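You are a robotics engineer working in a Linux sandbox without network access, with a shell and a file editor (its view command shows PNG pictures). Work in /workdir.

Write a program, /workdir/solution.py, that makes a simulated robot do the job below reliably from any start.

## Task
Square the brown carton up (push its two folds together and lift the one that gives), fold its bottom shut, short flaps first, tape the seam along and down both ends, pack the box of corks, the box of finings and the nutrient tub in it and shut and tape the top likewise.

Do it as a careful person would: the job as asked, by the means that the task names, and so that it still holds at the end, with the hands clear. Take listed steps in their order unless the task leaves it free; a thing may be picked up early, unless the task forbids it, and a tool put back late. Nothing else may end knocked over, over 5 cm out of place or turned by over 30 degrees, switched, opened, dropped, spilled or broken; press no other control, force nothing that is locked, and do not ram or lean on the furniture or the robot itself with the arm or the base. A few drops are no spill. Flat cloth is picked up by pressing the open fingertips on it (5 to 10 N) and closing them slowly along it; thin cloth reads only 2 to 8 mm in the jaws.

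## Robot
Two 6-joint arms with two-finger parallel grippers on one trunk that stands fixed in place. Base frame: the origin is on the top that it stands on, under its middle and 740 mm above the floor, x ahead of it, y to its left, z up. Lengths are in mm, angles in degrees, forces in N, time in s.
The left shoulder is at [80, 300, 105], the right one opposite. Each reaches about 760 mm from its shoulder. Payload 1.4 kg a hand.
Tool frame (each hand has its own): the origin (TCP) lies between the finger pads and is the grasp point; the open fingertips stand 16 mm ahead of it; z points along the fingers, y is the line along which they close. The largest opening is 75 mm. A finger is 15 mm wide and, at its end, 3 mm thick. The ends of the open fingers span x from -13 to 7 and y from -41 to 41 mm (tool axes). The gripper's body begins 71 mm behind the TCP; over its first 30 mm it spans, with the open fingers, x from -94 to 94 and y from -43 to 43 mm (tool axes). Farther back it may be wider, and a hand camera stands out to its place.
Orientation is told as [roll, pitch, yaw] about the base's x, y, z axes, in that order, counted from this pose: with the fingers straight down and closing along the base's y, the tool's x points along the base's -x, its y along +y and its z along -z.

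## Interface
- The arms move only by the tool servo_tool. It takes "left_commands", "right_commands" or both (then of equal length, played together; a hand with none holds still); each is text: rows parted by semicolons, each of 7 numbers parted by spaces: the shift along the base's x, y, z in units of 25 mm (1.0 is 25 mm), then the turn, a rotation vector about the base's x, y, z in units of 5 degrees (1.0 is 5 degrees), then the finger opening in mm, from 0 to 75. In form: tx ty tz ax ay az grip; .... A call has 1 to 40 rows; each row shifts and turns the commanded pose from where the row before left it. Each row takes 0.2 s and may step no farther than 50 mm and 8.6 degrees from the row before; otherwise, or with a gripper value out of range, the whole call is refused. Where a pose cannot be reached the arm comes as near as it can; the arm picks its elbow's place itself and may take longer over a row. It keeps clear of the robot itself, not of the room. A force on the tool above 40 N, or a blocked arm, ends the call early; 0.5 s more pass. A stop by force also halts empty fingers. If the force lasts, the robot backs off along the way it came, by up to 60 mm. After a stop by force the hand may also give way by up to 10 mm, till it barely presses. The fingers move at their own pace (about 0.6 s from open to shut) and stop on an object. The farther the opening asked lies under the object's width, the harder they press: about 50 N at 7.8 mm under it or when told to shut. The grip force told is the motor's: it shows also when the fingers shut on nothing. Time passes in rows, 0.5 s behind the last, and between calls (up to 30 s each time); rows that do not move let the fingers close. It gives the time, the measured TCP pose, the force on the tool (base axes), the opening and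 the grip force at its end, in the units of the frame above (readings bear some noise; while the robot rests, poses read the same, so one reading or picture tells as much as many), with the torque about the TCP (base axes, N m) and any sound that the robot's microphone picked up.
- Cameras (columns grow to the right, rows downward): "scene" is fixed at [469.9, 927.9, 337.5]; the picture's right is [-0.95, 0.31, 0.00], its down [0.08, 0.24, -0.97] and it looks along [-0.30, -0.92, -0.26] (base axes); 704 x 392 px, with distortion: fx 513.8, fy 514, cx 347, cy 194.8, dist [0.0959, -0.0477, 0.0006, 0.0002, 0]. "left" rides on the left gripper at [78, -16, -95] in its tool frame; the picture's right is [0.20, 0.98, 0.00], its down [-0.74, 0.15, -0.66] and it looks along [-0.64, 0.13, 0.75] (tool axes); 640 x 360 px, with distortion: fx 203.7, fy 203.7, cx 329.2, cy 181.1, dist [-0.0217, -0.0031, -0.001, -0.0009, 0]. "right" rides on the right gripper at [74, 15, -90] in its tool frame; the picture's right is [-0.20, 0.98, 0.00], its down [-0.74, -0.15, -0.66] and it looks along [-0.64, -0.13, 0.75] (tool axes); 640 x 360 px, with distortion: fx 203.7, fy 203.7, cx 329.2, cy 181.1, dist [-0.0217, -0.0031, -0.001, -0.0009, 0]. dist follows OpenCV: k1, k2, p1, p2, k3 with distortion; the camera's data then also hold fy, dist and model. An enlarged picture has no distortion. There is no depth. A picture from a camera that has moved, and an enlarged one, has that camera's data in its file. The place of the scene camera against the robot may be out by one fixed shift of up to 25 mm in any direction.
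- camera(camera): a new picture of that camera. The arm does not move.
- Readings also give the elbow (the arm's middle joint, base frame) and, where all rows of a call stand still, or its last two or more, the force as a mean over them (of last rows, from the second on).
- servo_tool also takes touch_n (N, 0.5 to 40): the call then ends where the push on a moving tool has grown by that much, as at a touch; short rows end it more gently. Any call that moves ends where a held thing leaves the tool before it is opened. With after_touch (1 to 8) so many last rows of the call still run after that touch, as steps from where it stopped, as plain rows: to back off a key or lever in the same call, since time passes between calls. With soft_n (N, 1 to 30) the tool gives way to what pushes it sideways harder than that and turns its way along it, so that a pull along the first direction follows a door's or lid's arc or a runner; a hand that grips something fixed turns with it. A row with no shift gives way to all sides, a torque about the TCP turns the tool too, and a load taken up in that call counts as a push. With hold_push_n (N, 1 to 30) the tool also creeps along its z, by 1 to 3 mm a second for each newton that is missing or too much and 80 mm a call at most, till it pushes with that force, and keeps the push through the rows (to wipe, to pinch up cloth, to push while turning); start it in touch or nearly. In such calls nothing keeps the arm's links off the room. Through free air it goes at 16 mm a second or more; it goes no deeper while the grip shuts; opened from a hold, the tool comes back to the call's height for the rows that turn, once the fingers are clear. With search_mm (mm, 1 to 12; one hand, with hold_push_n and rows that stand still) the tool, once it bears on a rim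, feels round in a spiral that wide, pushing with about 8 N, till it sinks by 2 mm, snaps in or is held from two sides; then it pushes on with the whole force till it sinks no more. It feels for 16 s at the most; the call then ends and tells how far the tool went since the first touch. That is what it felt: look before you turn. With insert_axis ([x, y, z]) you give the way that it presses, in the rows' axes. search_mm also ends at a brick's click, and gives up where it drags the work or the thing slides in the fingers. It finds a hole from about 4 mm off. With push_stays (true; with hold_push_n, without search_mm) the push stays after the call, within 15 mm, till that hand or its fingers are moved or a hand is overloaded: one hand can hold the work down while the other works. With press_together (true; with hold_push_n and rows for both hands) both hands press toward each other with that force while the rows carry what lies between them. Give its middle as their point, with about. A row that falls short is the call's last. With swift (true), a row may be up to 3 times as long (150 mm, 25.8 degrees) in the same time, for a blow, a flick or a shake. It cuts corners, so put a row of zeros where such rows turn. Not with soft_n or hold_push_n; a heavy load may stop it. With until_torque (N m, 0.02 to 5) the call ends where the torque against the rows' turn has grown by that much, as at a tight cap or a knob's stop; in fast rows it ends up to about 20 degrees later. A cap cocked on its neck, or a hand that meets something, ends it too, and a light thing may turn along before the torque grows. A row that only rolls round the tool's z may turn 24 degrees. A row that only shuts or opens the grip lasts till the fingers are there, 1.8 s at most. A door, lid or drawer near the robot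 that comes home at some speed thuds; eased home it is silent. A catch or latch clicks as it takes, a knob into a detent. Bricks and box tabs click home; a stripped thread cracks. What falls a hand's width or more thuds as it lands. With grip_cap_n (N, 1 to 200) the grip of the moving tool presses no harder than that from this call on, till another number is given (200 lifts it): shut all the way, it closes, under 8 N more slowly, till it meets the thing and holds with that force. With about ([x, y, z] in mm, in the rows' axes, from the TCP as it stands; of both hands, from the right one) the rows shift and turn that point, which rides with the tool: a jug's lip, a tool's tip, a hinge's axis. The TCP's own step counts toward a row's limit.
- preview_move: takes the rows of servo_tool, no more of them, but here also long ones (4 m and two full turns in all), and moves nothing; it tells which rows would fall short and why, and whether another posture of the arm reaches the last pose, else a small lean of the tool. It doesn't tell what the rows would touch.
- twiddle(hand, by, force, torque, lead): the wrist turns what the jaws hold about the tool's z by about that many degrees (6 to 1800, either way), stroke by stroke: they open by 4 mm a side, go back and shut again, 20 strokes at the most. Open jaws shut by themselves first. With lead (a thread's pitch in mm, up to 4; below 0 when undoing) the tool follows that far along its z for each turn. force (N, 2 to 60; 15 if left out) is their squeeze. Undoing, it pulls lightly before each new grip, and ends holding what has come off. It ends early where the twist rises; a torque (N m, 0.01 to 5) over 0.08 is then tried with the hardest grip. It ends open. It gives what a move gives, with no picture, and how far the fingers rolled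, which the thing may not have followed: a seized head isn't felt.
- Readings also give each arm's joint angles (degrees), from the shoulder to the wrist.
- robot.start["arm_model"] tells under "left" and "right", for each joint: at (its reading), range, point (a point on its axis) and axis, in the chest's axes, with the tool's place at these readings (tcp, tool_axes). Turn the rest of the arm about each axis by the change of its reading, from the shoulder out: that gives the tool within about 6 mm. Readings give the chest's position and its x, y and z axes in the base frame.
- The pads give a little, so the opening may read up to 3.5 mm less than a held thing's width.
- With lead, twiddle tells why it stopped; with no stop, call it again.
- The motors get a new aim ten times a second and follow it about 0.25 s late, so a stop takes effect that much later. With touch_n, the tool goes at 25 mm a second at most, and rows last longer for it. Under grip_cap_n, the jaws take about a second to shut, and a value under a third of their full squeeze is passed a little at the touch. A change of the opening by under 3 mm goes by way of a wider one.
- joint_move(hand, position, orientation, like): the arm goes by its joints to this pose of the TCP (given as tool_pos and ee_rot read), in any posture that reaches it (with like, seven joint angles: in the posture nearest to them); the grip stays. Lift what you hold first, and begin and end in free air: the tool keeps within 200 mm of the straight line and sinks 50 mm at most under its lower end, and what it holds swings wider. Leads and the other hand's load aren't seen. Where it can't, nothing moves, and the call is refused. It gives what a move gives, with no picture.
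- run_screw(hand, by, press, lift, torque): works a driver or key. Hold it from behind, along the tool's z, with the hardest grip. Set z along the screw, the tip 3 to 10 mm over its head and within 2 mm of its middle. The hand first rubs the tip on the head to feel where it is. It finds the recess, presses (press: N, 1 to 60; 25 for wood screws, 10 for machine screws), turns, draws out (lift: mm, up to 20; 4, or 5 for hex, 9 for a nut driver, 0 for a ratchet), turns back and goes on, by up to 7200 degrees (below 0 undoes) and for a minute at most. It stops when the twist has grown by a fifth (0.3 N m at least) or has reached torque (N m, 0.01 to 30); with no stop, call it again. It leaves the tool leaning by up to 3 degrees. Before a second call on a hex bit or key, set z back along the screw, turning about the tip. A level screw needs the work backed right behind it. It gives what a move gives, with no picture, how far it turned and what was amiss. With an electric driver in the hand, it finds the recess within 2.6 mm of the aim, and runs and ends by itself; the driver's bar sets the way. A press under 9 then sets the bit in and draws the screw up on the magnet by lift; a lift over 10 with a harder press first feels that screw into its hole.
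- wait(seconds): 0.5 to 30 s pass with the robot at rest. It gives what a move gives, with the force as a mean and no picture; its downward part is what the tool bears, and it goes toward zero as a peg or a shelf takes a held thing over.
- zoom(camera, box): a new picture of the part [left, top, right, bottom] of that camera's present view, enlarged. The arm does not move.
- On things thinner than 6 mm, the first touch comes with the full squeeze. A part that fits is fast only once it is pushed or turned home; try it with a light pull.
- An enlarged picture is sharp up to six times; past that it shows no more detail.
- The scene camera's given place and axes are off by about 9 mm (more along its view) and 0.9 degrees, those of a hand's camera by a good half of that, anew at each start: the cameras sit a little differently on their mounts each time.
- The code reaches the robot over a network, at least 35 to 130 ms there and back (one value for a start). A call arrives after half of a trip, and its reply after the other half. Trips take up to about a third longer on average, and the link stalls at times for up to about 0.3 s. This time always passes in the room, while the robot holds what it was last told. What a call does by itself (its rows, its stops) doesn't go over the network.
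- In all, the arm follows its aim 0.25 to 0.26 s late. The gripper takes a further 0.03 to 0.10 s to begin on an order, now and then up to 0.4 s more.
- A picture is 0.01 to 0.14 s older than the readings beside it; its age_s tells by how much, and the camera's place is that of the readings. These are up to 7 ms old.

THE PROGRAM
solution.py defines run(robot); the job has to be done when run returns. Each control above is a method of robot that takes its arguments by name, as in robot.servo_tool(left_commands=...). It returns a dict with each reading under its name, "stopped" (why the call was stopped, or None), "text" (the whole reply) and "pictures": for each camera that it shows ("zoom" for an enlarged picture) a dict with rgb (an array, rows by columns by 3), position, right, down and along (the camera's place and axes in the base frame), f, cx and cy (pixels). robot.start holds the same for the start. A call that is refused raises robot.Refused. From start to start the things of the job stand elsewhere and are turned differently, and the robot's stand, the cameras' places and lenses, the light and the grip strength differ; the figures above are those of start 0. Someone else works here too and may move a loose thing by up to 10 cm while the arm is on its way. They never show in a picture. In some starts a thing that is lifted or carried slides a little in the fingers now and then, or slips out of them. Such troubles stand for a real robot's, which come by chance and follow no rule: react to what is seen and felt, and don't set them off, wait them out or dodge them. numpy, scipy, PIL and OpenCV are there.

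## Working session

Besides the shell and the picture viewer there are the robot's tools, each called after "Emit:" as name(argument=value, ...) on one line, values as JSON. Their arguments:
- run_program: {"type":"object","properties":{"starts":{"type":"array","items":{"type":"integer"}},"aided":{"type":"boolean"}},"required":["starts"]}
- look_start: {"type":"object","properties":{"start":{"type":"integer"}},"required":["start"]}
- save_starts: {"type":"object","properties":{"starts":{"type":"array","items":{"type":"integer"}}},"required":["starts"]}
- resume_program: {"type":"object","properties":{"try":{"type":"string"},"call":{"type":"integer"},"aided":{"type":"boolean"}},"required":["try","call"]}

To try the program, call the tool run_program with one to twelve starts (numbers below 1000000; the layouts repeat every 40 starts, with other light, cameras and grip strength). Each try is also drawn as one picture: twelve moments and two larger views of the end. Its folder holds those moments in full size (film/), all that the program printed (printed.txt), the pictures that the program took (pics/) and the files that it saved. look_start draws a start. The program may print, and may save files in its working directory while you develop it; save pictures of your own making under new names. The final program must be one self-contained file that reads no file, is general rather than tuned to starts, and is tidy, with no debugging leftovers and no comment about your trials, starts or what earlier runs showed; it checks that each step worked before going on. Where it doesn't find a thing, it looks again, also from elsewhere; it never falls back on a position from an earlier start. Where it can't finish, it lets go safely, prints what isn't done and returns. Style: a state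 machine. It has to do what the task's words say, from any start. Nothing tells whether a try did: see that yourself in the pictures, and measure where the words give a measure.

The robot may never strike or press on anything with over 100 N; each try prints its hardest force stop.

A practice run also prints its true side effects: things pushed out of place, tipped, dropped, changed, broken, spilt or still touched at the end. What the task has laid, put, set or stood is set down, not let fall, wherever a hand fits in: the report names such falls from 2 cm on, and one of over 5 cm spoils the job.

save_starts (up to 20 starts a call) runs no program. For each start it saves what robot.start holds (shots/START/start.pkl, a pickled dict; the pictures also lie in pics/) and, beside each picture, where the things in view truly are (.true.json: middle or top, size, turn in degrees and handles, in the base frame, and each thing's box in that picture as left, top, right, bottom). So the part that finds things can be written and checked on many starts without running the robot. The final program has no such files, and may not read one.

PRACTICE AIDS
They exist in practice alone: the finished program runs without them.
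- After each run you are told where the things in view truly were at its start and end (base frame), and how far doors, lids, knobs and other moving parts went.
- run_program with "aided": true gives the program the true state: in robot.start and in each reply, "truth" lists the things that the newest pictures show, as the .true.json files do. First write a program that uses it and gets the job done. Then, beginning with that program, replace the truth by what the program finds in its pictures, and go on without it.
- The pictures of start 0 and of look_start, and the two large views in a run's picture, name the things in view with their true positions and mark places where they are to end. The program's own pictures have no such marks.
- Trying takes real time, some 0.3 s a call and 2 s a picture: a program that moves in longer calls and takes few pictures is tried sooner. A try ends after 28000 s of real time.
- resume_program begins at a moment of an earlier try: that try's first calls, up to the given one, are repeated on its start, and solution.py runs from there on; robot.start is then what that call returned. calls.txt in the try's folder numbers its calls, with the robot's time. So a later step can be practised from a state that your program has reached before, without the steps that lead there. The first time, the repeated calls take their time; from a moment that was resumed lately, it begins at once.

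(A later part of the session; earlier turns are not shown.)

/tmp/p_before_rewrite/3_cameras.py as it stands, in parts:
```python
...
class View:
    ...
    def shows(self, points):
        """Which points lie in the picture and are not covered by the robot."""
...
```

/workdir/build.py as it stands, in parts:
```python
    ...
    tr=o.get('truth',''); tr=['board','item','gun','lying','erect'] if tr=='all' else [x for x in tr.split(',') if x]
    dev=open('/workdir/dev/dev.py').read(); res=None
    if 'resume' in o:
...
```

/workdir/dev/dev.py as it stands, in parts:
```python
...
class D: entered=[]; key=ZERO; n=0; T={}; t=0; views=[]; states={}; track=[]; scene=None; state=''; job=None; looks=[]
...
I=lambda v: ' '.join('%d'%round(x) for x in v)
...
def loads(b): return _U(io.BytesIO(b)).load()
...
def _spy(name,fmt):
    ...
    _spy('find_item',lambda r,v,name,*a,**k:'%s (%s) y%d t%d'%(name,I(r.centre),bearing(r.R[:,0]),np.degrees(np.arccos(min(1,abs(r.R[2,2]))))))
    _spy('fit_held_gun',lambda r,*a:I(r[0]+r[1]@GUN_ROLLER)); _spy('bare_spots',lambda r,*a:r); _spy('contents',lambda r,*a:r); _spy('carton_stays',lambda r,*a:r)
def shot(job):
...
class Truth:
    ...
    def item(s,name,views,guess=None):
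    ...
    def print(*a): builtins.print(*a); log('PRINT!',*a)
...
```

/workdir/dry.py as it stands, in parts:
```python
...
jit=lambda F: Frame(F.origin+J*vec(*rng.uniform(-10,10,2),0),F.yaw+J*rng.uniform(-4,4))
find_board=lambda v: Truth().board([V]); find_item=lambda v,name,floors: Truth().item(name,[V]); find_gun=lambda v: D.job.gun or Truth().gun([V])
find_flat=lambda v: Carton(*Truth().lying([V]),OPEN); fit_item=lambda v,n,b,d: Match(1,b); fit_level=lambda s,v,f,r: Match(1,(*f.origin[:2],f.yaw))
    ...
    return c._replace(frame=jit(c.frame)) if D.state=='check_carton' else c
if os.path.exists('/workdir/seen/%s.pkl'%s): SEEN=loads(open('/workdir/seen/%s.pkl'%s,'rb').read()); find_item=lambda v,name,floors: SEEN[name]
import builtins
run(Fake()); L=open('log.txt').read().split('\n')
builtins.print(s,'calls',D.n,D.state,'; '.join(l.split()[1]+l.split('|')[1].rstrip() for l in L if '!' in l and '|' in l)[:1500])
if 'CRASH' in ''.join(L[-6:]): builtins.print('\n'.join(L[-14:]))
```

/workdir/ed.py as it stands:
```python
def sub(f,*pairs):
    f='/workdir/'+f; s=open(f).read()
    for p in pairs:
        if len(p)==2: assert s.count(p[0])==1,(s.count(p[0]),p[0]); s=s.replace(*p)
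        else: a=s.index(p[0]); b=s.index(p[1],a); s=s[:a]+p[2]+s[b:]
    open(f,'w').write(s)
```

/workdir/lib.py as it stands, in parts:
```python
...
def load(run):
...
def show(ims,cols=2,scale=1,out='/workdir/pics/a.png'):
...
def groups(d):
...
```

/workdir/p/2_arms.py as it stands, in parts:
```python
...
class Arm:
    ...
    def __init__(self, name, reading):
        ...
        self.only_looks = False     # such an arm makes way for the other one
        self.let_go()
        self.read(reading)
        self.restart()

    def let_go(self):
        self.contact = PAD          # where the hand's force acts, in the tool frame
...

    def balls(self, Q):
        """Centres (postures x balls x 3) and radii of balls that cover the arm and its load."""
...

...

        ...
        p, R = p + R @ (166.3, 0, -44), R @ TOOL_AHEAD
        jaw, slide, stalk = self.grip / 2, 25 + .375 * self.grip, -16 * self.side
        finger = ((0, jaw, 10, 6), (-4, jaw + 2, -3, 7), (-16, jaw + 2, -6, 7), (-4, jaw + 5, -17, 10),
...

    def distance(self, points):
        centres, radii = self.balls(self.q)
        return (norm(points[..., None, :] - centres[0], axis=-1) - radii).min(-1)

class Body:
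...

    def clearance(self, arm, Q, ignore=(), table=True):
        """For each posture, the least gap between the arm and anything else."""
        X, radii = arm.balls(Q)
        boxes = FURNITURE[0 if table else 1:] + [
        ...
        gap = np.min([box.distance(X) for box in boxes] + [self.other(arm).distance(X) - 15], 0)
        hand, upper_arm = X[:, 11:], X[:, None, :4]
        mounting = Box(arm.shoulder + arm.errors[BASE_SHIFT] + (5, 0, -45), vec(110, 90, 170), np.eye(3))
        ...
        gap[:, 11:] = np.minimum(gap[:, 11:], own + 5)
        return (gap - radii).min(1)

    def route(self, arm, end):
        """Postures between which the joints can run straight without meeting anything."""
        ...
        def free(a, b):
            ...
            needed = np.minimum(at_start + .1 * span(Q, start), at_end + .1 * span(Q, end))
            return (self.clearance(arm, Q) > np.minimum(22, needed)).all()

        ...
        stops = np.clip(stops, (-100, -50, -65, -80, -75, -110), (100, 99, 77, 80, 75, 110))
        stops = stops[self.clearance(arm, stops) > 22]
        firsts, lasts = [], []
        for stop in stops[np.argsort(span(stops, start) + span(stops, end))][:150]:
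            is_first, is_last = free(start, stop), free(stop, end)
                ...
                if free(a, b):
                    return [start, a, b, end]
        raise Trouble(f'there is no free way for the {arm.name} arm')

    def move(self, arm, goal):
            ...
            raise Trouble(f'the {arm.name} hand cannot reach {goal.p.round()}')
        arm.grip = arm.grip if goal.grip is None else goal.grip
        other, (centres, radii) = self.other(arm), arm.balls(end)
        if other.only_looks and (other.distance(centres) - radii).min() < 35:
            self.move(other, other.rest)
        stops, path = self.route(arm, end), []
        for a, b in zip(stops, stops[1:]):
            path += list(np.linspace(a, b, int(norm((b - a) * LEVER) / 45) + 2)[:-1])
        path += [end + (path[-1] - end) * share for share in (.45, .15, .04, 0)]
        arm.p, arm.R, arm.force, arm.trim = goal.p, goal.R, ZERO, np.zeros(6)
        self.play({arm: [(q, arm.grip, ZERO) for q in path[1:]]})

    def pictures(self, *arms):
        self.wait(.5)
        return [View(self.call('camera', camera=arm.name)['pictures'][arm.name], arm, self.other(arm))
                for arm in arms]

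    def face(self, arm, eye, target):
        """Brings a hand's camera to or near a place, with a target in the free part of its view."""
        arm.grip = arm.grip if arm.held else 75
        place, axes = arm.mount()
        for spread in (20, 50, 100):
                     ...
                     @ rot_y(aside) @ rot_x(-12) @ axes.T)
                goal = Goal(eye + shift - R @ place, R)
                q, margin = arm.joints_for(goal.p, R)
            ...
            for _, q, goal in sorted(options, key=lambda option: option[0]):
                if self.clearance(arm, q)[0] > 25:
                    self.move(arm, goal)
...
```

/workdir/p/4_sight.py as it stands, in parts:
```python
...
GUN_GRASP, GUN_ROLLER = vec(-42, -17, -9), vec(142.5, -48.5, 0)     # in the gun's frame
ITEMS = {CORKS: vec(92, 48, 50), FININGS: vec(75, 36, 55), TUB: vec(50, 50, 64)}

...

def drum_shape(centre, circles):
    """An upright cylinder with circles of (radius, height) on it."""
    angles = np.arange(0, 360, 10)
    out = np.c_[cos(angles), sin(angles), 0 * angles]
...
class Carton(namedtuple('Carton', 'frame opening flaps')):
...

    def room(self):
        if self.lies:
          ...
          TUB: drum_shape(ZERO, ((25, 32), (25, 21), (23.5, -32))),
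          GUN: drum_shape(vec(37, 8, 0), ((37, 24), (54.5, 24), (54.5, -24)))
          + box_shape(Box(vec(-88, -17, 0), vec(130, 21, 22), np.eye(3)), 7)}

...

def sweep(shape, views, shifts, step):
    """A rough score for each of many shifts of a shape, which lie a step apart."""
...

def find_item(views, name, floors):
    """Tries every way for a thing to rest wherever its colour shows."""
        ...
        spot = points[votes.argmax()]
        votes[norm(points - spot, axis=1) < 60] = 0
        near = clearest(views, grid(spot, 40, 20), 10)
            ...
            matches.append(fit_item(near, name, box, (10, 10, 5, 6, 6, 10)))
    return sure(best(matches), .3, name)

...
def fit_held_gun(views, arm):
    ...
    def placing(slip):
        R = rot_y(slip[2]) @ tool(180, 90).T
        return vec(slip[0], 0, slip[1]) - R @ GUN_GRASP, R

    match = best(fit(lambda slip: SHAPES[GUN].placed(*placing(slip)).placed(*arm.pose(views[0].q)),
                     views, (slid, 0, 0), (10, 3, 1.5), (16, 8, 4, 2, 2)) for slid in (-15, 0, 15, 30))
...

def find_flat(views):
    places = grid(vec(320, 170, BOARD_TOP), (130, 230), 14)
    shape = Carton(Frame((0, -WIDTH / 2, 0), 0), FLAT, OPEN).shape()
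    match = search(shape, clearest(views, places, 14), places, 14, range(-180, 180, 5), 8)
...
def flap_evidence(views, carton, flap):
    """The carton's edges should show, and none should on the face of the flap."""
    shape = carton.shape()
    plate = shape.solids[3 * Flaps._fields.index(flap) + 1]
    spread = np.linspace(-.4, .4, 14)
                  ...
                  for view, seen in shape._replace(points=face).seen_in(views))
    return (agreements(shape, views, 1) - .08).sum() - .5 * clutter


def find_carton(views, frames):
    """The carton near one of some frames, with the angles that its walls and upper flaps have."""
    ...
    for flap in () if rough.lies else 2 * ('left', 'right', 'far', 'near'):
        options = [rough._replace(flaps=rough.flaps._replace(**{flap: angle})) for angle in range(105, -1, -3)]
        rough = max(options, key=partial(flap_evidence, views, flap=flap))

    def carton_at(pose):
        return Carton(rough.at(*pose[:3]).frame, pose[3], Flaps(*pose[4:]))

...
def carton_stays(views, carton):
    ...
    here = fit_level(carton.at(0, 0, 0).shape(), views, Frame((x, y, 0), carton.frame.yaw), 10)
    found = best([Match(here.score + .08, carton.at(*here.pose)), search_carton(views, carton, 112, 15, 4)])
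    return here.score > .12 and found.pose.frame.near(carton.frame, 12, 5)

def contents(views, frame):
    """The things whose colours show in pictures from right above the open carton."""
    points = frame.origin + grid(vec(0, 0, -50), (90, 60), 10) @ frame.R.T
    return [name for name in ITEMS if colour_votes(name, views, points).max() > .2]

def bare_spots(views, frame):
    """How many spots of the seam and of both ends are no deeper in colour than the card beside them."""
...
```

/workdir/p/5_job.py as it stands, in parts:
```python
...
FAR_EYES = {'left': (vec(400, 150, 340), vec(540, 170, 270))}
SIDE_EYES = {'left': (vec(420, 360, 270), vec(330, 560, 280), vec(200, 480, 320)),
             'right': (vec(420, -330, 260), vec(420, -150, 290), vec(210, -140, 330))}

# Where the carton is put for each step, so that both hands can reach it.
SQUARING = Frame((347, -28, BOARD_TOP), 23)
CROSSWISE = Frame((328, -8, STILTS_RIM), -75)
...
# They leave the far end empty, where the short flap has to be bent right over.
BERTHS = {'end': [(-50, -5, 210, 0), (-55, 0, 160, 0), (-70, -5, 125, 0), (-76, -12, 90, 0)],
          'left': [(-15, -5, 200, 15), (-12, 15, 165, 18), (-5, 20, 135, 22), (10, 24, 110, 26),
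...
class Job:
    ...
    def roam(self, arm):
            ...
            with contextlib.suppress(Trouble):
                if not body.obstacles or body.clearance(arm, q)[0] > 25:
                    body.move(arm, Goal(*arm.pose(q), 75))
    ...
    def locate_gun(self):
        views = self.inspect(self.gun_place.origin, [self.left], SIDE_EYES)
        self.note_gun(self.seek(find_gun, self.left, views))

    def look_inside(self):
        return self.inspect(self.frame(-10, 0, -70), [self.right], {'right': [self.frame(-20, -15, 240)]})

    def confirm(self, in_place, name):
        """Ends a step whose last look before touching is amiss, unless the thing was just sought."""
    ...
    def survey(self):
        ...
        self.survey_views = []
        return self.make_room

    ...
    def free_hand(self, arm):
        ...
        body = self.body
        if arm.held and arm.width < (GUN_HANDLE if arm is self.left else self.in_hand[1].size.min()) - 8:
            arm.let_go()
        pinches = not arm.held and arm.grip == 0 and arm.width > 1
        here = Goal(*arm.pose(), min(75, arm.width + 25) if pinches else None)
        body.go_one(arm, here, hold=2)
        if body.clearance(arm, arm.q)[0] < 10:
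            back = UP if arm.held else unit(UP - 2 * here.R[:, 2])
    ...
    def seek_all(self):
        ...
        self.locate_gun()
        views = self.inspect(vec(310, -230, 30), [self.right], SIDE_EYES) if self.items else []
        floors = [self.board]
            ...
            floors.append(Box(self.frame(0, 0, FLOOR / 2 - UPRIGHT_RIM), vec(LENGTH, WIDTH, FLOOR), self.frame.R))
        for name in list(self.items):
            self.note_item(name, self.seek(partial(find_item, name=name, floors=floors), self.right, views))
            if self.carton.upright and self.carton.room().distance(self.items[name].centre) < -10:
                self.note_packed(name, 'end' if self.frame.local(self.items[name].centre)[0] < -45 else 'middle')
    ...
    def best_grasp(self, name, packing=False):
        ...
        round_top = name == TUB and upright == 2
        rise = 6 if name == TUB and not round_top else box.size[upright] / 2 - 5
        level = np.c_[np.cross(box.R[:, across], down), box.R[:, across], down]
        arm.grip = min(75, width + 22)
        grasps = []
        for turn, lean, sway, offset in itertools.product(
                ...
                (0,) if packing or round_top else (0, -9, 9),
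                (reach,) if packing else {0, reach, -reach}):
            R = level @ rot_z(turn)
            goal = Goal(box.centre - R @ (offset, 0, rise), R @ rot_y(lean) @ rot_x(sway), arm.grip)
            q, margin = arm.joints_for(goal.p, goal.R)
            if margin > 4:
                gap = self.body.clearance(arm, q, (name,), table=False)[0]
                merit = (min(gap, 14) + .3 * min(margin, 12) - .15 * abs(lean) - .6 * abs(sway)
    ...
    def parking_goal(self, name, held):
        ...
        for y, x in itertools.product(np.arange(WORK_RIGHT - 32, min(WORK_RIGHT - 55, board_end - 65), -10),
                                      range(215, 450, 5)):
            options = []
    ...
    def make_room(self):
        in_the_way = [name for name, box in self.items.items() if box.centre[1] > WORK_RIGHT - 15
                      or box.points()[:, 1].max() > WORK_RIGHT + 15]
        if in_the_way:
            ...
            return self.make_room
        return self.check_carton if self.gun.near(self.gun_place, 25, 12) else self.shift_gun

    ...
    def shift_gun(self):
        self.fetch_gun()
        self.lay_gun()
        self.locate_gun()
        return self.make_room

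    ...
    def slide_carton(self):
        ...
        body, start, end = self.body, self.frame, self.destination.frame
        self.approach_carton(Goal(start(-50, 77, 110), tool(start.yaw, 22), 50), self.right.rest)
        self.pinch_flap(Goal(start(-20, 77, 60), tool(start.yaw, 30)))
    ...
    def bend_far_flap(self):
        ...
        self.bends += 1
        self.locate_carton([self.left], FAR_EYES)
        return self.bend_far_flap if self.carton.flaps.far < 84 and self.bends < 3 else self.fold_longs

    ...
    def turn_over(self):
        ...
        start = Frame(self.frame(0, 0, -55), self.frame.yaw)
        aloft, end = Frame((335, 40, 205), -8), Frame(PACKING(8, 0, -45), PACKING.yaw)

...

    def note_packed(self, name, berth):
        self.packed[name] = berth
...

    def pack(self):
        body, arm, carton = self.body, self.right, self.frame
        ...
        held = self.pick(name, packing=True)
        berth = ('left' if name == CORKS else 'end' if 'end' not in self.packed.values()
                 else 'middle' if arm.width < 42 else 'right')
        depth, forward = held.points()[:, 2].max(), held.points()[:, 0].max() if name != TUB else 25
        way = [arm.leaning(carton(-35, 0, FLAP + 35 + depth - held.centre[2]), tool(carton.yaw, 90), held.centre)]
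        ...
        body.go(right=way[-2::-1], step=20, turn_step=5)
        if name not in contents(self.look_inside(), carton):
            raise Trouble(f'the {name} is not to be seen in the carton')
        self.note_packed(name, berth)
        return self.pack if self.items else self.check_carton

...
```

View /workdir/pics/a.png

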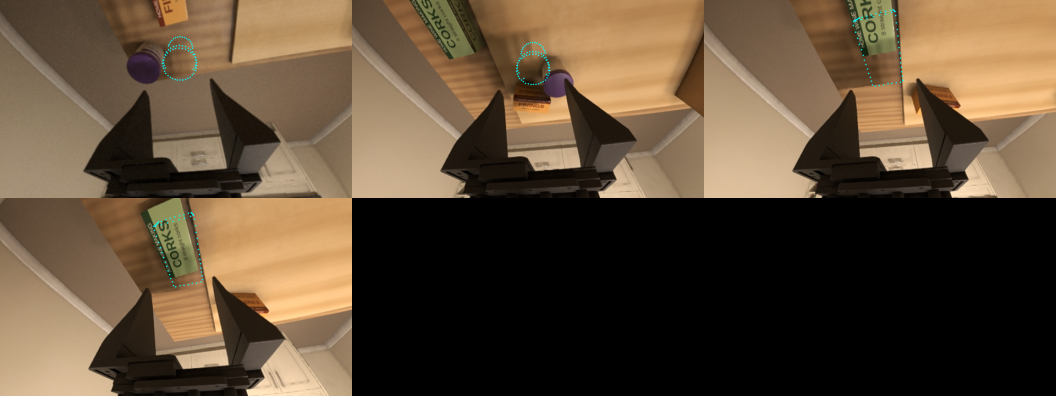

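```bash
cd /workdir && export OMP_NUM_THREADS=1 && ./lg.py 060:1001 540 612 'fold_|bend_|find_c|PRINT|>>|stays' | cut -c1-175 | tail -26; ./lg.py 060:1015 | grep -o "take_gun:5.*recover:[0-9]*"; ./lg.py 060:1015 520 575 'tape_|fit_|find_c|PRINT|>>|hold_' | cut -c1-150 | head -24
```

```text
== 548 fold_top_shorts t=1131
549 fold_top_shorts R(201 -18 157) e(2 -1 -1) r(0 0 0) w0.6 | C(325 48 64) y15
550 fold_top_shorts L(448 90 214) e(-2 0 -3) r(0 0 0) w0.0 | C(325 48 64) y15
# carton_stays True s0.37 0s
554 fold_top_shorts L(458 90 164) e(-2 -3 -9) r(0 1 -1) w0.0 | C(325 48 64) y15
555 fold_top_shorts L(441 87 169) e(2 0 -4) r(0 -1 1) w0.0 F(-1 0 0) R(222 -12 160) e(3 -1 1) r(0 -1 0) w0.6 F(1 0 0) | rt=6 C(324 48 64) y15
556 fold_top_shorts L(429 83 167) e(0 -2 -7) r(0 0 1) w0.0 F(-2 -1 0) R(228 -10 159) e(3 -1 0) r(0 0 0) w0.6 F(3 1 -1) | lt=7 rt=14 C(324 48 64) y15
557 fold_top_shorts L(420 80 164) e(-1 -2 -9) r(0 1 1) w0.0 F(-4 -1 -1) R(234 -9 158) e(1 -1 -1) r(-1 0 0) w0.6 F(4 1 -2) | lt=14 rt=22 C(324 48 64) y15
558 fold_top_shorts L(413 78 161) e(6 0 -7) r(1 -1 1) w0.0 F(-3 -1 -2) R(243 -6 154) e(0 -2 -1) r(-1 0 0) w0.6 F(4 1 -3) | lt=25 rt=28 C(324 48 64) y15
559 fold_top_shorts L(400 75 156) e(5 0 -4) r(0 -1 1) w0.0 F(-2 -1 -3) R(251 -3 147) e(-1 -1 -2) r(0 0 0) w0.6 F(3 1 -4) | lt=42 rt=43 C(324 48 64) y15
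560 fold_top_shorts L(383 74 142) e(-2 2 -8) r(1 0 1) w0.0 F(-2 0 -4) R(258 -1 139) e(-1 -1 -3) r(-1 0 1) w0.6 F(2 1 -4) | lt=59 rt=65 C(324 48 64) y15
561 fold_top_shorts L(379 73 128) e(0 3 -9) r(1 0 1) w0.0 F(-1 0 -4) R(263 1 127) e(-2 -1 -4) r(-1 0 1) w0.6 F(1 0 -5) | lt=77 rt=80 C(324 48 64) y15
562 fold_top_shorts L(378 73 114) e(2 5 -9) r(2 0 1) w0.0 F(0 0 -4) R(264 2 118) e(-3 0 -3) r(0 0 1) w0.6 F(0 0 -5) | lt=92 rt=93 C(324 48 64) y15
563 fold_top_shorts L(380 74 102) e(3 5 -6) r(2 -1 1) w0.0 F(1 0 -4) R(265 3 109) e(-2 1 -1) r(-1 0 1) w0.6 F(-2 0 -5) | lt=105 rt=105 C(324 48 64) y15
564 fold_top_shorts R(241 -19 112) e(-2 -1 -7) r(-2 0 2) w0.8 F(0 0 -15) | lt=107 rt=106 C(324 48 64) y15
== 564 bend_far_flap t=1166
565 bend_far_flap L(400 82 71) e(4 8 -2) r(2 -1 0) w0.0 F(3 1 -2) | lt=114 rt=149 C(325 48 64) y15
567 bend_far_flap L(378 69 217) e(1 0 0) r(0 -1 1) w0.0 | lt=115 rt=90 C(325 47 64) y16
# find_carton (329 47 115) y18.5 o89 f(-2 90 92 106) s0.30 3s
== 573 fold_longs t=1190
== 574 fold_top_longs t=1190
575 fold_top_longs L(301 60 181) e(6 -4 16) r(-2 -3 1) w0.0 | lt=116 rt=90 C(326 47 64) y16
576 fold_top_longs L(301 48 179) e(7 -20 55) r(-8 -7 -2) w0.0 F(0 0 -10) | ft=5 lt=116 rt=90 C(326 47 64) y16
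PRINT! fold_top_longs: the left flap does not go down
# find_carton (338 30 115) y26.2 o91 f(-2 95 0 72) s0.47 5s
# find_carton (337 30 115) y26.5 o91 f(-2 94 1 72) s0.48 5s
take_gun:534 tape_near_end:546 [the roller of the tape gun does not follow the car] recover:561
== 525 hold_shut t=1088
526 hold_shut R(391 64 121) e(-1 2 -4) r(0 0 0) w74.8 F(0 0 -13) | bt=88 ft=90 lt=90 rt=90 C(325 65 64) y11
527 hold_shut L(285 145 198) e(3 -1 7) r(0 -1 0) w0.0 | bt=88 ft=90 lt=90 rt=90 C(325 65 64) y11
# find_carton (326 65 115) y12.3 o90 f(90 102 89 96) s0.59 3s
# fit_held_gun 197 31 -8 s0.12 0s
== 546 tape_near_end t=1134
547 tape_near_end R(390 64 121) e(-2 2 -4) r(1 0 1) w74.8 F(0 0 -19) | bt=88 ft=90 lt=90 rt=90 C(324 66 64) y11
548 tape_near_end L(182 37 68) e(-3 3 1) r(1 1 -1) w21.9 | bt=88 ft=90 lt=90 rt=90 C(324 66 64) y11
# fit_held_gun 197 31 -9 s0.16 0s
551 tape_near_end L(188 37 63) e(-2 1 1) r(0 1 0) w21.9 | bt=88 ft=90 lt=90 rt=90 C(324 66 64) y11
552 tape_near_end L(196 39 64) e(-7 2 2) r(0 1 -1) w21.9 | bt=88 ft=90 lt=90 rt=90 C(324 66 64) y11
553 tape_near_end L(201 39 64) e(-9 1 4) r(0 1 -3) w21.9 F(3 1 0) | bt=88 ft=90 lt=90 rt=90 C(324 66 64) y11
554 tape_near_end L(205 38 66) e(-7 1 7) r(0 0 -3) w21.9 F(6 1 0) | bt=88 ft=90 lt=90 rt=90 C(324 66 64) y11
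555 tape_near_end L(205 38 74) e(-7 0 4) r(0 0 -3) w21.9 F(6 1 0) | bt=88 ft=90 lt=90 rt=90 C(324 66 64) y11
556 tape_near_end L(206 39 88) e(-6 1 4) r(0 0 -3) w21.9 F(6 1 0) | bt=88 ft=90 lt=90 rt=90 C(325 66 64) y11
557 tape_near_end L(206 39 101) e(-6 0 4) r(0 0 -3) w21.9 F(6 1 0) | bt=88 ft=90 lt=90 rt=90 C(325 66 64) y11
# fit_held_gun 213 31 -9 s0.16 0s
560 tape_near_end L(241 39 110) e(29 0 8) r(0 -5 1) w21.9 F(2 0 0) | bt=88 ft=90 lt=90 rt=90 C(325 66 64) y11
PRINT! tape_near_end: the roller of the tape gun does not follow the carton
```

```bash
cd /workdir && export OMP_NUM_THREADS=1 && for r in runs/060*; do grep -h fit_held $r/log.txt | awk '{printf "%s,%s,%s,%s ", $3,$4,$5,$6}'; echo; done; cat > t.py <<'E'
exec(open('/workdir/lib.py').read())
ims=[]
for r,ns in (('060_start1015',(546,550,559)),('060_start1005',(289,))):
  d=load(r); a=d['arms'][0]
  for v in d['views']:
    if v.n in ns:
        o,R=fit_held_gun([v],a); S=SHAPES[GUN].placed(o,R).placed(*a.pose(v.q)); ims+=[v.rgb[:260,150:470],draw(S,[v])[0][:260,150:470]]
show(ims,4,.9)
E
python3 t.py
```

```text
182,31,-8,s0.39 182,31,-9,s0.38 182,31,-9,s0.39 182,31,-8,s0.37 182,31,-8,s0.46 
185,31,-12,s0.43 186,31,-11,s0.36 186,31,-10,s0.47 186,31,-11,s0.44 187,31,-11,s0.42 186,31,-9,s0.62 
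183,31,-11,s0.33 182,31,-11,s0.33 182,31,-10,s0.27 180,31,-7,s0.31 180,31,-9,s0.42 
183,31,-9,s0.37 184,31,-11,s0.42 185,31,-11,s0.41 184,31,-10,s0.37 186,31,-11,s0.54 197,31,-8,s0.12 197,31,-9,s0.16 213,31,-9,s0.16 186,31,-12,s0.34 185,31,-10,s0.39 185,31,-10,s0.35 186,31,-11,s0.44 187,31,-10,s0.57 
```

View /workdir/pics/a.png

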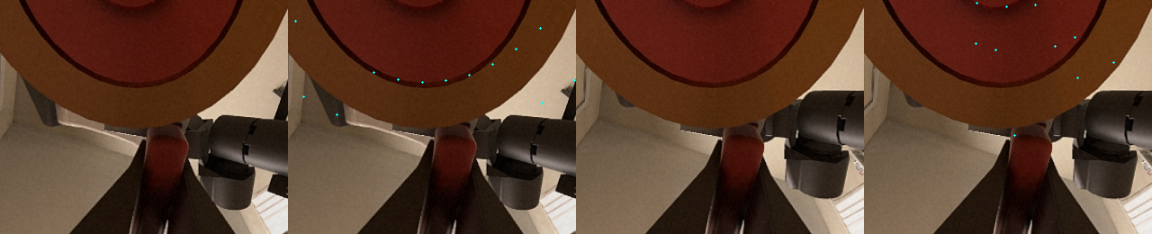

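```bash
cd /workdir && export OMP_NUM_THREADS=1 && python3 - <<'E'
from ed import sub
sub('p/4_sight.py',
("""def drum_shape(centre, circles):""","""def drum_shape(centre, circles, spacing=10):"""),
("angles = np.arange(0, 360, 10)","angles = np.arange(0, 360, spacing)"),
("""          GUN: drum_shape(vec(37, 8, 0), ((37, 24), (54.5, 24), (54.5, -24)))
          + box_shape(Box(vec(-88, -17, 0), vec(130, 21, 22), np.eye(3)), 7)}""","""          GUN: drum_shape(*TAPE_ROLL) + box_shape(Box(vec(-88, -17, 0), vec(130, 21, 22), np.eye(3)), 7)}"""),
("ITEMS = {CORKS: vec","TAPE_ROLL = vec(37, 8, 0), ((37, 24), (54.5, 24), (54.5, -24))\nITEMS = {CORKS: vec"),
("    match = best(fit(lambda slip: SHAPES[GUN]","\n\ndef find_flat","""    shape, hand = drum_shape(*TAPE_ROLL, 3), arm.pose(views[0].q)
    match = best(fit(lambda slip: shape.placed(*placing(slip)).placed(*hand), views, (x, z, 0), (10, 5, 1.5),
                     (4, 2, 1, 1)) for x in range(-21, 36, 7) for z in (-8, -1, 6))
    return placing(sure(match, .2, GUN))
"""))
E
cat > t.py <<'E'
exec(open('/workdir/lib.py').read())
def sure(m,l,n): D.m=m; return m.pose
for r in runs('060','057_start256'):
  d=load(r); a=d['arms'][0]; o=[]; t=time.time()
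  for v in d['views']:
    if v.hand=='left' and 18<v.opening<26:
        p,R=fit_held_gun([v],a); o.append('%s|%.1f %.2f'%(I((p+R@GUN_ROLLER)[::2]),D.m.pose[2],D.m.score))
  print(r[9:],', '.join(o),'%.1fs'%((time.time()-t)/max(1,len(o))))
  for g in groups(d):
    for k in range(1,len(g)):
      if g[k].n==g[k-1].n+1 and g[k].state[:5] not in('check','seek_','surve') and r[:3]=='060':
        j=loads(d['states'][max(n for n in d['states'] if n<=g[k].n)])[0]; c=j.carton; views=g[k-1:k+1]; x,y,_=c.frame.origin
        here = fit_level(c.at(0, 0, 0).shape(), views, Frame((x, y, 0), c.frame.yaw), 10); f=search_carton(views,c,112,15,4)
        print(' ',g[k].state[:11],'%.2f(%s) %.2f(%s)'%(here.score,I(here.pose-(x,y,c.frame.yaw)),f.score,I((f.pose.frame.origin-c.frame.origin)[:2])),end='')
  print()
E
python3 t.py
```

```text
256 181 -11|0.4 0.52, 181 -10|-0.1 0.62, 180 -11|0.3 0.52, 187 -3|-1.1 0.59 0.2s

1001 184 -11|0.4 0.49, 184 -11|0.2 0.56, 184 -10|-0.1 0.57, 184 -11|0.4 0.48, 182 -10|1.1 0.60 0.2s
  drag 0.24(-2 2 0) 0.24(-2 2)  square_up 0.27(-3 1 0) 0.27(-4 0)  stand_up 0.34(-1 1 0) 0.34(-1 1)  fold_bottom 0.37(1 -2 0) 0.38(1 -2)  slide_carto 0.39(1 -2 0) 0.39(1 -2)  fold_bottom 0.30(-2 2 0) 0.36(-2 9)  turn_over 0.34(-3 -2 -1) 0.34(-3 -3)  pack 0.31(1 2 1) 0.31(1 2)  pack 0.29(1 2 0) 0.29(1 2)  pack 0.32(0 1 1) 0.31(0 2)  fold_top_sh 0.21(2 1 -1) 0.23(2 2)
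1003 185 -11|0.0 0.54, 186 -12|0.4 0.52, 186 -11|0.3 0.62, 187 -10|-0.1 0.67, 187 -11|-0.0 0.56, 186 -8|-0.6 0.81 0.2s
  drag 0.25(-2 -2 0) 0.25(-2 -2)  drag 0.28(-1 0 1) 0.28(-1 0)  square_up 0.32(-2 -1 1) 0.33(-2 0)  stand_up 0.38(-2 -1 0) 0.38(-2 -1)  fold_bottom 0.36(1 -3 1) 0.37(1 -3)  slide_carto 0.32(3 -1 0) 0.32(3 -1)  fold_bottom 0.44(-5 1 -1) 0.35(-2 6)  turn_over 0.34(-5 -2 -2) 0.35(-5 -3)  pack 0.39(0 2 1) 0.39(0 2)  pack 0.33(-3 3 0) 0.33(-3 3)  pack 0.41(-2 4 0) 0.39(-2 3)  fold_top_sh 0.33(1 -1 0) 0.46(-75 -13)
1005 183 -12|0.3 0.51, 183 -11|0.1 0.57, 183 -12|0.2 0.62, 183 -12|0.2 0.49, 183 -10|-0.5 0.57 0.2s
  drag 0.25(0 0 1) 0.25(0 0)  square_up 0.34(-2 1 0) 0.34(-2 1)  stand_up 0.38(0 1 0) 0.38(0 1)  fold_bottom 0.52(-2 -2 0) 0.46(1 -2)  slide_carto 0.38(0 -2 1) 0.38(0 -2)  fold_bottom 0.37(-1 3 -2) 0.33(3 14)  turn_over 0.33(-4 -1 -1) 0.33(-4 -2)  pack 0.34(-1 2 0) 0.34(-1 2)  pack 0.34(-1 1 -1) 0.34(-1 1)  pack 0.36(-1 2 0) 0.36(-1 2)
1015 186 -12|0.4 0.50, 185 -12|0.4 0.65, 186 -12|0.2 0.72, 186 -12|0.4 0.53, 185 -9|-0.9 0.75, 193 3|-0.3 0.29, 179 -4|0.2 0.24, 180 -4|-0.1 0.37, 187 -13|0.7 0.45, 186 -11|0.3 0.61, 186 -12|0.6 0.58, 187 -11|0.1 0.50, 186 -8|-1.0 0.75 0.1s
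  drag 0.23(0 1 0) 0.23(0 1)  square_up 0.30(-2 -1 0) 0.30(-2 -1)  stand_up 0.36(0 2 0) 0.36(0 2)  fold_bottom 0.43(1 0 0) 0.42(1 0)  slide_carto 0.40(-1 -2 0) 0.40(-1 -2)  fold_bottom 0.39(1 -2 2) 0.39(7 -9)  turn_over 0.38(-3 -2 -1) 0.38(-3 -3)  pack 0.27(0 1 -1) 0.25(1 0)  pack 0.29(0 0 0) 0.29(0 0)  pack 0.30(-1 1 0) 0.30(-1 1)  fold_top_sh 0.34(3 2 -1) 0.18(3 2)
```

```bash
cd /workdir && export OMP_NUM_THREADS=1 && ./lg.py 060:1015 534 546 fetch | cut -c1-70; cat > t.py <<'E'
exec(open('/workdir/lib.py').read())
d=load('060_start1015'); a=d['arms'][0]; ims=[]
for v in d['views']:
    if v.hand=='left' and 18<v.opening<26 and v.n>300:
        p,R=a.pose(v.q); t=v.truth.get('red tape gun')
        def pl(s):
            Q=rot(s[3:])@tool(180,90).T; return s[:3]-Q@GUN_GRASP,Q
        S=drum_shape(*TAPE_ROLL,3); f=lambda s:S.placed(*pl(s)).placed(p,R)
        m=best(fit(f,[v],(x,0,z,rx,0,0),(10,1,5,4,3,1),(4,2,1,1)) for x in range(-14,22,7) for z in (-8,-1,6,13) for rx in (-8,0,8))
        o,Q=pl(m.pose); print(v.n,t and I((vec(*t['centre'])-p)@R),'fit',I(o),m.pose,'%.2f'%m.score,I(o+Q@GUN_ROLLER))
        if v.n in(546,559,620,621,622,623,624): ims+=draw(f(m.pose),[v])
show(ims,3,.6)
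E
python3 t.py
```

```text
535 fetch_gun L(375 503 132) e(3 4 2) r(0 0 0) w74.8 | bt=88 ft=90 lt=
538 fetch_gun L(375 501 65) e(1 3 0) r(0 0 -1) w55.9 | bt=88 ft=90 lt=
541 fetch_gun L(370 499 20) e(-4 0 0) r(0 1 -1) w55.9 | bt=88 ft=90 lt
542 fetch_gun L(372 499 19) e(-2 0 -1) r(0 0 -1) w21.9 | bt=88 ft=90 l
543 fetch_gun L(378 505 121) e(3 6 1) r(2 0 -1) w21.9 | bt=88 ft=90 lt
306 49 -24 -12 fit 43 -17 -11 [ 1.5 -0.1 -1.5  0.   0.6 -0.2] 0.82 186 31 -12
327 47 -25 -10 fit 43 -18 -10 [ 0.9 -0.4 -1.9 -0.5 -0.5 -0.6] 0.88 186 29 -10
347 45 -23 -11 fit 43 -17 -11 [ 1.  -0.1 -1.9 -0.1 -0.3 -0.1] 0.87 186 31 -10
545 43 -14 13 fit 43 -18 14 [ 0.4 -0.5 19.5  0.4 -4.6 -0.7] 0.72 185 29 25
550 47 -20 10 fit 45 -17 9 [ 2.8  0.2 14.4 -6.6 -2.   0.3] 0.48 187 32 8
559 48 -24 9 fit 43 -18 12 [ 1.1 -0.2 17.5 -3.  -3.4 -0.3] 0.59 186 30 18
629 45 -16 -7 fit 43 -18 -10 [ 1.5 -0.6 -1.6 -1.2 -0.4 -0.8] 0.87 186 28 -10
634 48 -20 -10 fit 43 -17 -8 [ 1.  -0.3  2.6  1.7  1.6 -0.4] 0.82 185 30 -11
645 50 -22 -10 fit 43 -17 -8 [ 1.  -0.3  2.3  1.6  1.5 -0.4] 0.82 185 30 -11
666 46 -25 -8 fit 43 -18 -10 [ 1.5 -0.5 -1.5 -1.  -0.6 -0.6] 0.85 186 29 -9
688 45 -21 -9 fit 44 -17 -10 [ 1.7 -0.1 -1.4 -0.5 -0.6 -0.1] 0.87 186 31 -9
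```

View /workdir/pics/a.png

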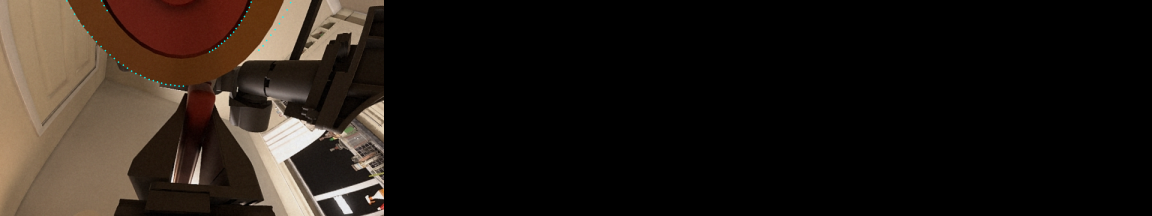

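```bash
cd /workdir && export OMP_NUM_THREADS=1 && python3 - <<'E'
from ed import sub
sub('p/4_sight.py',
("        R = rot_y(slip[2]) @ tool(180, 90).T","\n\ndef find_flat","""        R = rot(slip[3:]) @ tool(180, 90).T
        return slip[:3] - R @ GUN_GRASP, R

    shape, hand = drum_shape(*TAPE_ROLL, 3), arm.pose(views[0].q)
    match = best(fit(lambda slip: shape.placed(*placing(slip)).placed(*hand), views, (x, 0, z, 0, 0, 0),
                     (10, 1, 8, 2, 2, 1), (4, 2, 1, 1)) for x in range(-21, 36, 7) for z in range(-8, 30, 7))
    return placing(sure(match, .25, GUN))
"""),
("""    shape = carton.shape()
    plate =""","""    shape = carton.shape()
    plate ="""),
("    return (agreements(shape, views, 1) - .08).sum() - .5 * clutter","    return evidence(shape, views) - .5 * clutter"),
("def sweep(shape","""def evidence(shape, views):
    return (agreements(shape, views, 1) - .08).sum()


def sweep(shape"""),
("    found = best([Match(here.score + .08","\n\ndef contents","""    rival = search_carton(views, carton, 112, 15, 4).pose
    found = best(Match(favour * evidence(option.shape(), views), option)
                 for favour, option in ((1.25, carton.at(*here.pose)), (1, rival)))
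    return here.score > .12 and found.pose.frame.near(carton.frame, 12, 5)
"""),
("def contents(views, frame):","def bare_spots",""),
("def find_item(views, name, floors):","        votes[norm(points","""def find_item(views, name, floors, hint=None):
    \"\"\"Tries every way for a thing to rest, round a hint and wherever its colour shows.\"\"\"
    shape, size = SHAPES[name], ITEMS[name]
    points = np.vstack([grid(vec(310, -160, z), (260, 390), 10) for z in (30, 45, 60)])
    votes, matches = colour_votes(name, views, points), []
    if hint is not None:
        votes[norm(points - hint, axis=1).argmin()] = 1
    while votes.max() > .08 and len(matches) < 20 and best(matches).score < .48:
        spot = points[votes.argmax()]
"""))
E
cat > t.py <<'E'
exec(open('/workdir/lib.py').read()); cv2.setNumThreads(1)
def sure(m,l,n): D.m=m; return m.pose
def one(r):
  d=load(r); o=[r[9:]]; rng=np.random.default_rng(1)
  for v in [v for v in d['views'] if v.state=='pack' and v.hand=='right' and v.eye[2]>300 and v.opening>70 and v.eye[1]>-100]:
    F=true_frame([v]); fl=[Box(F(0, 0, FLOOR / 2 - UPRIGHT_RIM), vec(LENGTH, WIDTH, FLOOR), F.R)]
    for n,h in ((TUB,(-75,-12)),(CORKS,(-5,40)),(FININGS,(0,-35))):
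        b=find_item([v],n,fl,F(*h,-70)); t=v.truth.get(n); o.append('%s%.2f'%(n.split()[-1][0],D.m.score)+('(%s)'%I(b.centre-t['centre']) if t and t['centre'][1]>-100 else '-' if b.centre[1]>-100 else 'o'))
  o.append('\n')
  for g in groups(d):
    for k in range(1,len(g)):
      if g[k].n==g[k-1].n+1 and g[k].state[:5] not in('check','seek_','surve'):
        c=loads(d['states'][max(n for n in d['states'] if n<=g[k].n)])[0].carton; V=g[k-1:k+1]; x,y,_=c.frame.origin; s=''
        for m in (0,30,60,90): a=rng.uniform(0,360); s+='Tf'[not carton_stays(V,c.at(x+m*cos(a),y+m*sin(a),c.frame.yaw))]
        o.append(g[k].state[:6]+':'+s)
  return ' '.join(o)
from multiprocessing import Pool
for x in Pool(2).imap(one,runs('060')): print(x,flush=True)
E
python3 t.py
```

```text
1001 t0.64(4 -2 2) c0.39- f0.30- t0.67(3 -2 1) c0.79(4 0 1) f0.45- t0.66(3 -3 1) c0.79(4 0 2) f0.68(4 -1 2) 
 drag:Tfff square:Tfff stand_:Tfff fold_b:Tfff slide_:Tfff fold_b:Tfff turn_o:Tfff pack:Tfff pack:Tfff pack:Tfff fold_t:Tfff
1003 t0.75(1 -1 1) c0.40- f0.31- t0.75(0 -1 1) c0.67(2 0 1) f0.34- t0.73(1 -1 1) c0.63(3 -1 1) f0.66(2 -2 2) 
 drag:Tfff drag:Tfff square:Tfff stand_:Tfff fold_b:Tfff slide_:Tfff fold_b:Tfff turn_o:Tfff pack:Tfff pack:Tfff pack:Tfff fold_t:Tfff
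1005 t0.71(3 -1 2) c0.39- f0.28- t0.71(3 -1 2) c0.87(5 1 1) f0.41- 
 drag:Tfff square:Tfff stand_:Tfff fold_b:Tfff slide_:Tfff fold_b:Tfff turn_o:Tfff pack:Tfff pack:Tfff pack:Tfff
1015 t0.72(3 -1 2) c0.47- f0.32- t0.69(3 0 2) c0.83(5 2 1) f0.42- t0.68(3 -1 2) c0.81(5 2 1) f0.73(5 -1 2) 
 drag:Tfff square:Tfff stand_:Tfff fold_b:Tfff slide_:Tfff fold_b:Tfff turn_o:Tfff pack:Tfff pack:Tfff pack:Tfff fold_t:Tfff
```

```bash
cd /workdir && export OMP_NUM_THREADS=1 && python3 - <<'E'
from ed import sub
sub('p/4_sight.py',
("def find_item(views, name, floors, hint=None):","def find_item(views, name, floors, hint=None):"),
("best(matches).score < .48","best(matches).score < .52"),
("    return sure(best(matches), .3, name)","    return sure(best(matches), .3 if hint is None else .48, name)"),
("def find_carton(views, frames):","""def find_flap(views, carton, flap):
    \"\"\"The carton with one of its flaps at the angle that suits the pictures best.\"\"\"
    return max((carton.folded(**{flap: angle}) for angle in range(105, -1, -3)),
               key=partial(flap_evidence, views, flap=flap))


def find_carton(views, frames):"""),
("        options = [rough._replace","\n    def carton_at","        rough = find_flap(views, rough, flap)\n"),
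("    def room(self):","""    def folded(self, **angles):
        return self._replace(flaps=self.flaps._replace(**angles))

    def room(self):"""))
sub('p/2_arms.py',
("        self.let_go()\n        self.read(reading)\n        self.restart()\n","        self.let_go()\n        self.read(reading)\n        self.restart()\n        self.last_route = [self.q]\n"),
("        hand, upper_arm = X[:, 11:]","        return (gap - radii).min(1)\n","        gap[:, 11:] = np.minimum(gap[:, 11:], arm.own_distance(X) + 5)\n"),
("    def distance(self, points):\n        centres","""    def own_distance(self, centres):
        \"\"\"How far the balls of the hand are from the arm's own mounting and upper arm.\"\"\"
        hand, upper_arm = centres[:, 11:], centres[:, None, :4]
        mounting = Box(self.shoulder + self.errors[BASE_SHIFT] + (5, 0, -45), vec(110, 90, 170), np.eye(3))
        return np.minimum(mounting.distance(hand), norm(hand[:, :, None] - upper_arm, axis=-1).min(-1) - 38)

    def can_reach(self, goal):
        q, margin = self.joints_for(goal.p, goal.R)
        centres, radii = self.balls(q)
        return margin > 4 and (self.own_distance(centres) - radii[11:]).min() > 5

    def distance(self, points):
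        centres"""),
("    def route(self, arm, end):","    def route(self, arm, end, berth):"),
("np.minimum(22, needed)","np.minimum(berth, needed)"),
("""        stops = stops[self.clearance(arm, stops) > 22]
        firsts, lasts = [], []
        for stop in stops[np.argsort(span(stops, start) + span(stops, end))][:150]:""","""        stops = stops[self.clearance(arm, stops) > berth]
        stops = stops[np.argsort(span(stops, start) + span(stops, end))]
        firsts, lasts = [], []
        for stop in (*stops[:40], *arm.last_route, *stops[40:150]):"""),
("""                    return [start, a, b, end]
        raise Trouble(f'there is no free way for the {arm.name} arm')""","""                    return [start, a, b, end]
        return None"""),
("        arm.grip = arm.grip if goal.grip is None else goal.grip\n","    def pictures","""        grip = arm.grip if goal.grip is None else goal.grip
        arm.grip = min(arm.grip, grip)
        other, (centres, radii) = self.other(arm), arm.balls(end)
        crowded = other.only_looks and (other.distance(centres) - radii).min() < 35
        stops = None if crowded else self.route(arm, end, 22)
        if not stops and other.only_looks:
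            arm.only_looks = False
            self.move(other, other.rest)
            stops = self.route(arm, end, 22)
        stops, path = stops or self.route(arm, end, 8), []
        if not stops:
            raise Trouble(f'there is no free way for the {arm.name} arm')
        for a, b in zip(stops, stops[1:]):
            path += [(q, arm.grip, ZERO) for q in np.linspace(a, b, int(norm((b - a) * LEVER) / 45) + 2)[:-1]]
        path += [(end + (path[-1][0] - end) * share, grip, ZERO) for share in (.45, .15, .04, 0)]
        arm.p, arm.R, arm.grip, arm.force = goal.p, goal.R, grip, ZERO
        arm.trim, arm.last_route = np.zeros(6), stops
        self.play({arm: path[1:]})

"""),
("""        arm.grip = arm.grip if arm.held else 75
        place, axes = arm.mount()""","""        place, axes = arm.mount()"""),
("goal = Goal(eye + shift - R @ place, R)","goal = Goal(eye + shift - R @ place, R, 75)"),
("if self.clearance(arm, q)[0] > 25:","if self.clearance(arm, q, 75)[0] > 25:"),
("    def clearance(self, arm, Q, ignore=(), table=True):","    def clearance(self, arm, Q, grip=None, ignore=(), table=True):"),
("X, radii = arm.balls(Q)","X, radii = arm.balls(Q, grip)"),
("    def balls(self, Q):","    def balls(self, Q, grip=None):"),
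("        jaw, slide, stalk = self.grip / 2, 25 + .375 * self.grip,","        grip = self.grip if grip is None else grip\n        jaw, slide, stalk = grip / 2, 25 + .375 * grip,"),
)
sub('p/5_job.py',
("SIDE_EYES = {","\n# Where the carton is put","""GUN_EYES = {'left': (vec(420, 360, 270), vec(330, 560, 280), vec(200, 480, 320))}
ROUND_A_THING = vec((60, 70, 190), (40, -80, 190), (-60, 20, 220))
"""),
("[self.left], SIDE_EYES)","[self.left], GUN_EYES)"),
("body.clearance(arm, q)[0] > 25","body.clearance(arm, q, 75)[0] > 25"),
("BERTHS = {","\nSTEPS","""BERTHS = {'end': [(-50, -5, 210, 0), (-55, 0, 160, 0), (-72, -5, 125, 0), (-79, -10, 87, 0)],
          'left': [(-15, -5, 200, 15), (-6, 15, 165, 18), (4, 22, 135, 22), (10, 25, 110, 26),
                   (10, 26, 85, 26), (4, 26, 0, 26)],
          'right': [(-15, 0, 200, -8), (-6, -10, 165, -14), (5, -18, 135, -16), (12, -22, 110, -18),
                    (12, -23, 80, -18), (4, -23, 0, -18)]}
"""),
("    def look_inside(self):","    def confirm","""    def is_inside(self, point):
        return self.carton.upright and self.carton.room().distance(point) < -10

    def locate_item(self, name):
        \"\"\"Looks closely where a thing should be, and failing that all over the table.\"\"\"
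        def look_inside():
            eyes = [self.frame(x, -15, 240) for x in (-50, 30)] if self.carton.upright else []
            return self.inspect(self.frame(0, 0, -70), [self.right], {'right': eyes})

        floor = Box(self.frame(0, 0, FLOOR / 2 - UPRIGHT_RIM), vec(LENGTH, WIDTH, FLOOR), self.frame.R)
        floors = [self.board, floor] if self.carton.upright else [self.board]
        for _ in range(2):
            place = self.items[name].centre
            views = (look_inside() if self.is_inside(place)
                     else self.inspect(place, [self.right], {'right': place + ROUND_A_THING}))
            with contextlib.suppress(Trouble):
                self.note_item(name, find_item(views, name, floors, place))
                break
            self.note_item(name, find_item(views + self.roam(self.right) + look_inside(), name, floors))
        if self.is_inside(self.items[name].centre):
            self.packed[name] = self.frame.local(self.items.pop(name).centre)
            del self.body.obstacles[name]
            self.tick_off(f'packing the {name}')

"""),
("""        if arm.held and arm.width < (GUN_HANDLE if arm is self.left else self.in_hand[1].size.min()) - 8:
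            arm.let_go()
""","""        if arm.held and arm.width < (GUN_HANDLE if arm is self.left else self.in_hand[1].size.min()) - 8:
            arm.let_go()
            if arm is self.right:
                name, held = self.in_hand
                self.items[name] = held._replace(centre=vec(*arm.where()[:2], 35))
"""),
("        views = self.inspect(vec(310, -230, 30)","        return self.make_room","""        for name in list(self.items):
            self.locate_item(name)
"""),
("""        rise = 6 if name == TUB and not round_top else box.size[upright] / 2 - 5
""","""        rise = 4 if name == TUB and not round_top else box.size[upright] / 2 - 9
"""),
("""        arm.grip = min(75, width + 22)
        grasps = []""","""        grip, grasps = min(75, width + 22), []"""),
("(reach,) if packing else","(min(reach, 9),) if packing else"),
("R @ rot_y(lean) @ rot_x(sway), arm.grip)","R @ rot_y(lean) @ rot_x(sway), grip)"),
("""            q, margin = arm.joints_for(goal.p, goal.R)
            if margin > 4:
                gap = self.body.clearance(arm, q, (name,), table=False)[0]""","""            if arm.can_reach(goal):
                q, margin = arm.joints_for(goal.p, goal.R)
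                gap = self.body.clearance(arm, q, grip, (name,), table=False)[0]"""),
("range(215, 450, 5)","range(230, 460, 5)"),
("if box.centre[1] > WORK_RIGHT - 15\n                      or box.points()[:, 1].max() > WORK_RIGHT + 15]","if box.centre[1] > WORK_RIGHT - 15\n                      or box.points()[:, 1].max() > WORK_RIGHT + 15 or not self.best_grasp(name, True).goal]"),
("""        self.approach_carton(Goal(start(-50, 77, 110)""","        return self.check_carton","""        pitch = 60 if self.carton.upright else 30
        self.approach_carton(Goal(start(-50, 77, 110), tool(start.yaw, pitch - 8), 50), self.right.rest)
        self.pinch_flap(Goal(start(-20, 77, 60), tool(start.yaw, pitch)))
        frames = [start.toward(end, share) for share in np.linspace(0, 1, 9)]
        body.go(left=[Goal(frame(-20, 77, 62), tool(frame.yaw, pitch)) for frame in frames],
                step=12, turn_step=4, hold=1)
        body.go(left=Goal(grip=40))
        body.go(left=Goal(end(-40, 77, 105), tool(end.yaw, pitch - 12)))
"""),
("""        self.locate_carton([self.left], FAR_EYES)
        return self.bend_far_flap if self.carton.flaps.far < 84""","""        views = self.inspect(self.frame(0, 0, -30), [self.left], FAR_EYES)
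        self.note_carton(find_flap(views, self.carton.folded(near=110), 'far'))
        return self.bend_far_flap if self.carton.flaps.far < 84"""),
("Frame(PACKING(8, 0, -45), PACKING.yaw)","Frame(PACKING(5, 0, -45), PACKING.yaw - 2)"),
("""        berth = ('left' if name""","        depth, forward","""        end_is_free = all(x > -45 for x, _, _ in self.packed.values())
        berth = 'left' if name == CORKS else 'end' if end_is_free else 'right'
"""),
("""        if name not in contents(""","        return self.pack if","""        self.items[name] = held.placed(way[-1].p, way[-1].R)
        self.locate_item(name)
        if name not in self.packed:
            raise Trouble(f'the {name} is not in the carton')
"""),
("    def note_packed","    def pack(self)",""),
("""        self.fetch_gun()
        self.roller =""","""        self.fetch_gun()
        if self.left.contact[2] > 2:
            raise Trouble('the tape gun has slid toward the fingertips')
        self.roller ="""),
)
sub('dev/dev.py',("_spy('contents',lambda r,*a:r); ",""))
sub('dry.py',("find_item=lambda v,name,floors: Truth().item(name,[V])","find_item=lambda v,name,floors,hint=None: D.job.items[name] if hint is not None else SEEN.get(name) or Truth().item(name,[V]); SEEN={}; find_flap=lambda v,c,f: c.folded(far=90)"),("; find_item=lambda v,name,floors: SEEN[name]",""),
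("'; '.join(l.split()[1]+l.split('|')[1].rstrip() for l in L if '!' in l and '|' in l)[:1500])","'; '.join(dict((l.split()[1].split(':')[0]+l.split('|')[1].split()[0],l.split()[1]+' '+l.split('|')[1].strip()) for l in L if '|' in l and __import__('re').search('OWN!. -|HIT!|IK!|LOW!|NEAR!-',l)).values())[:400])"))
E
./build.py && (python3 dry.py 35 1 & python3 dry.py 5 1; wait)
```

```text
The job is done.
5 calls 363 check_gun 
The job is done.
35 calls 377 check_gun 
```

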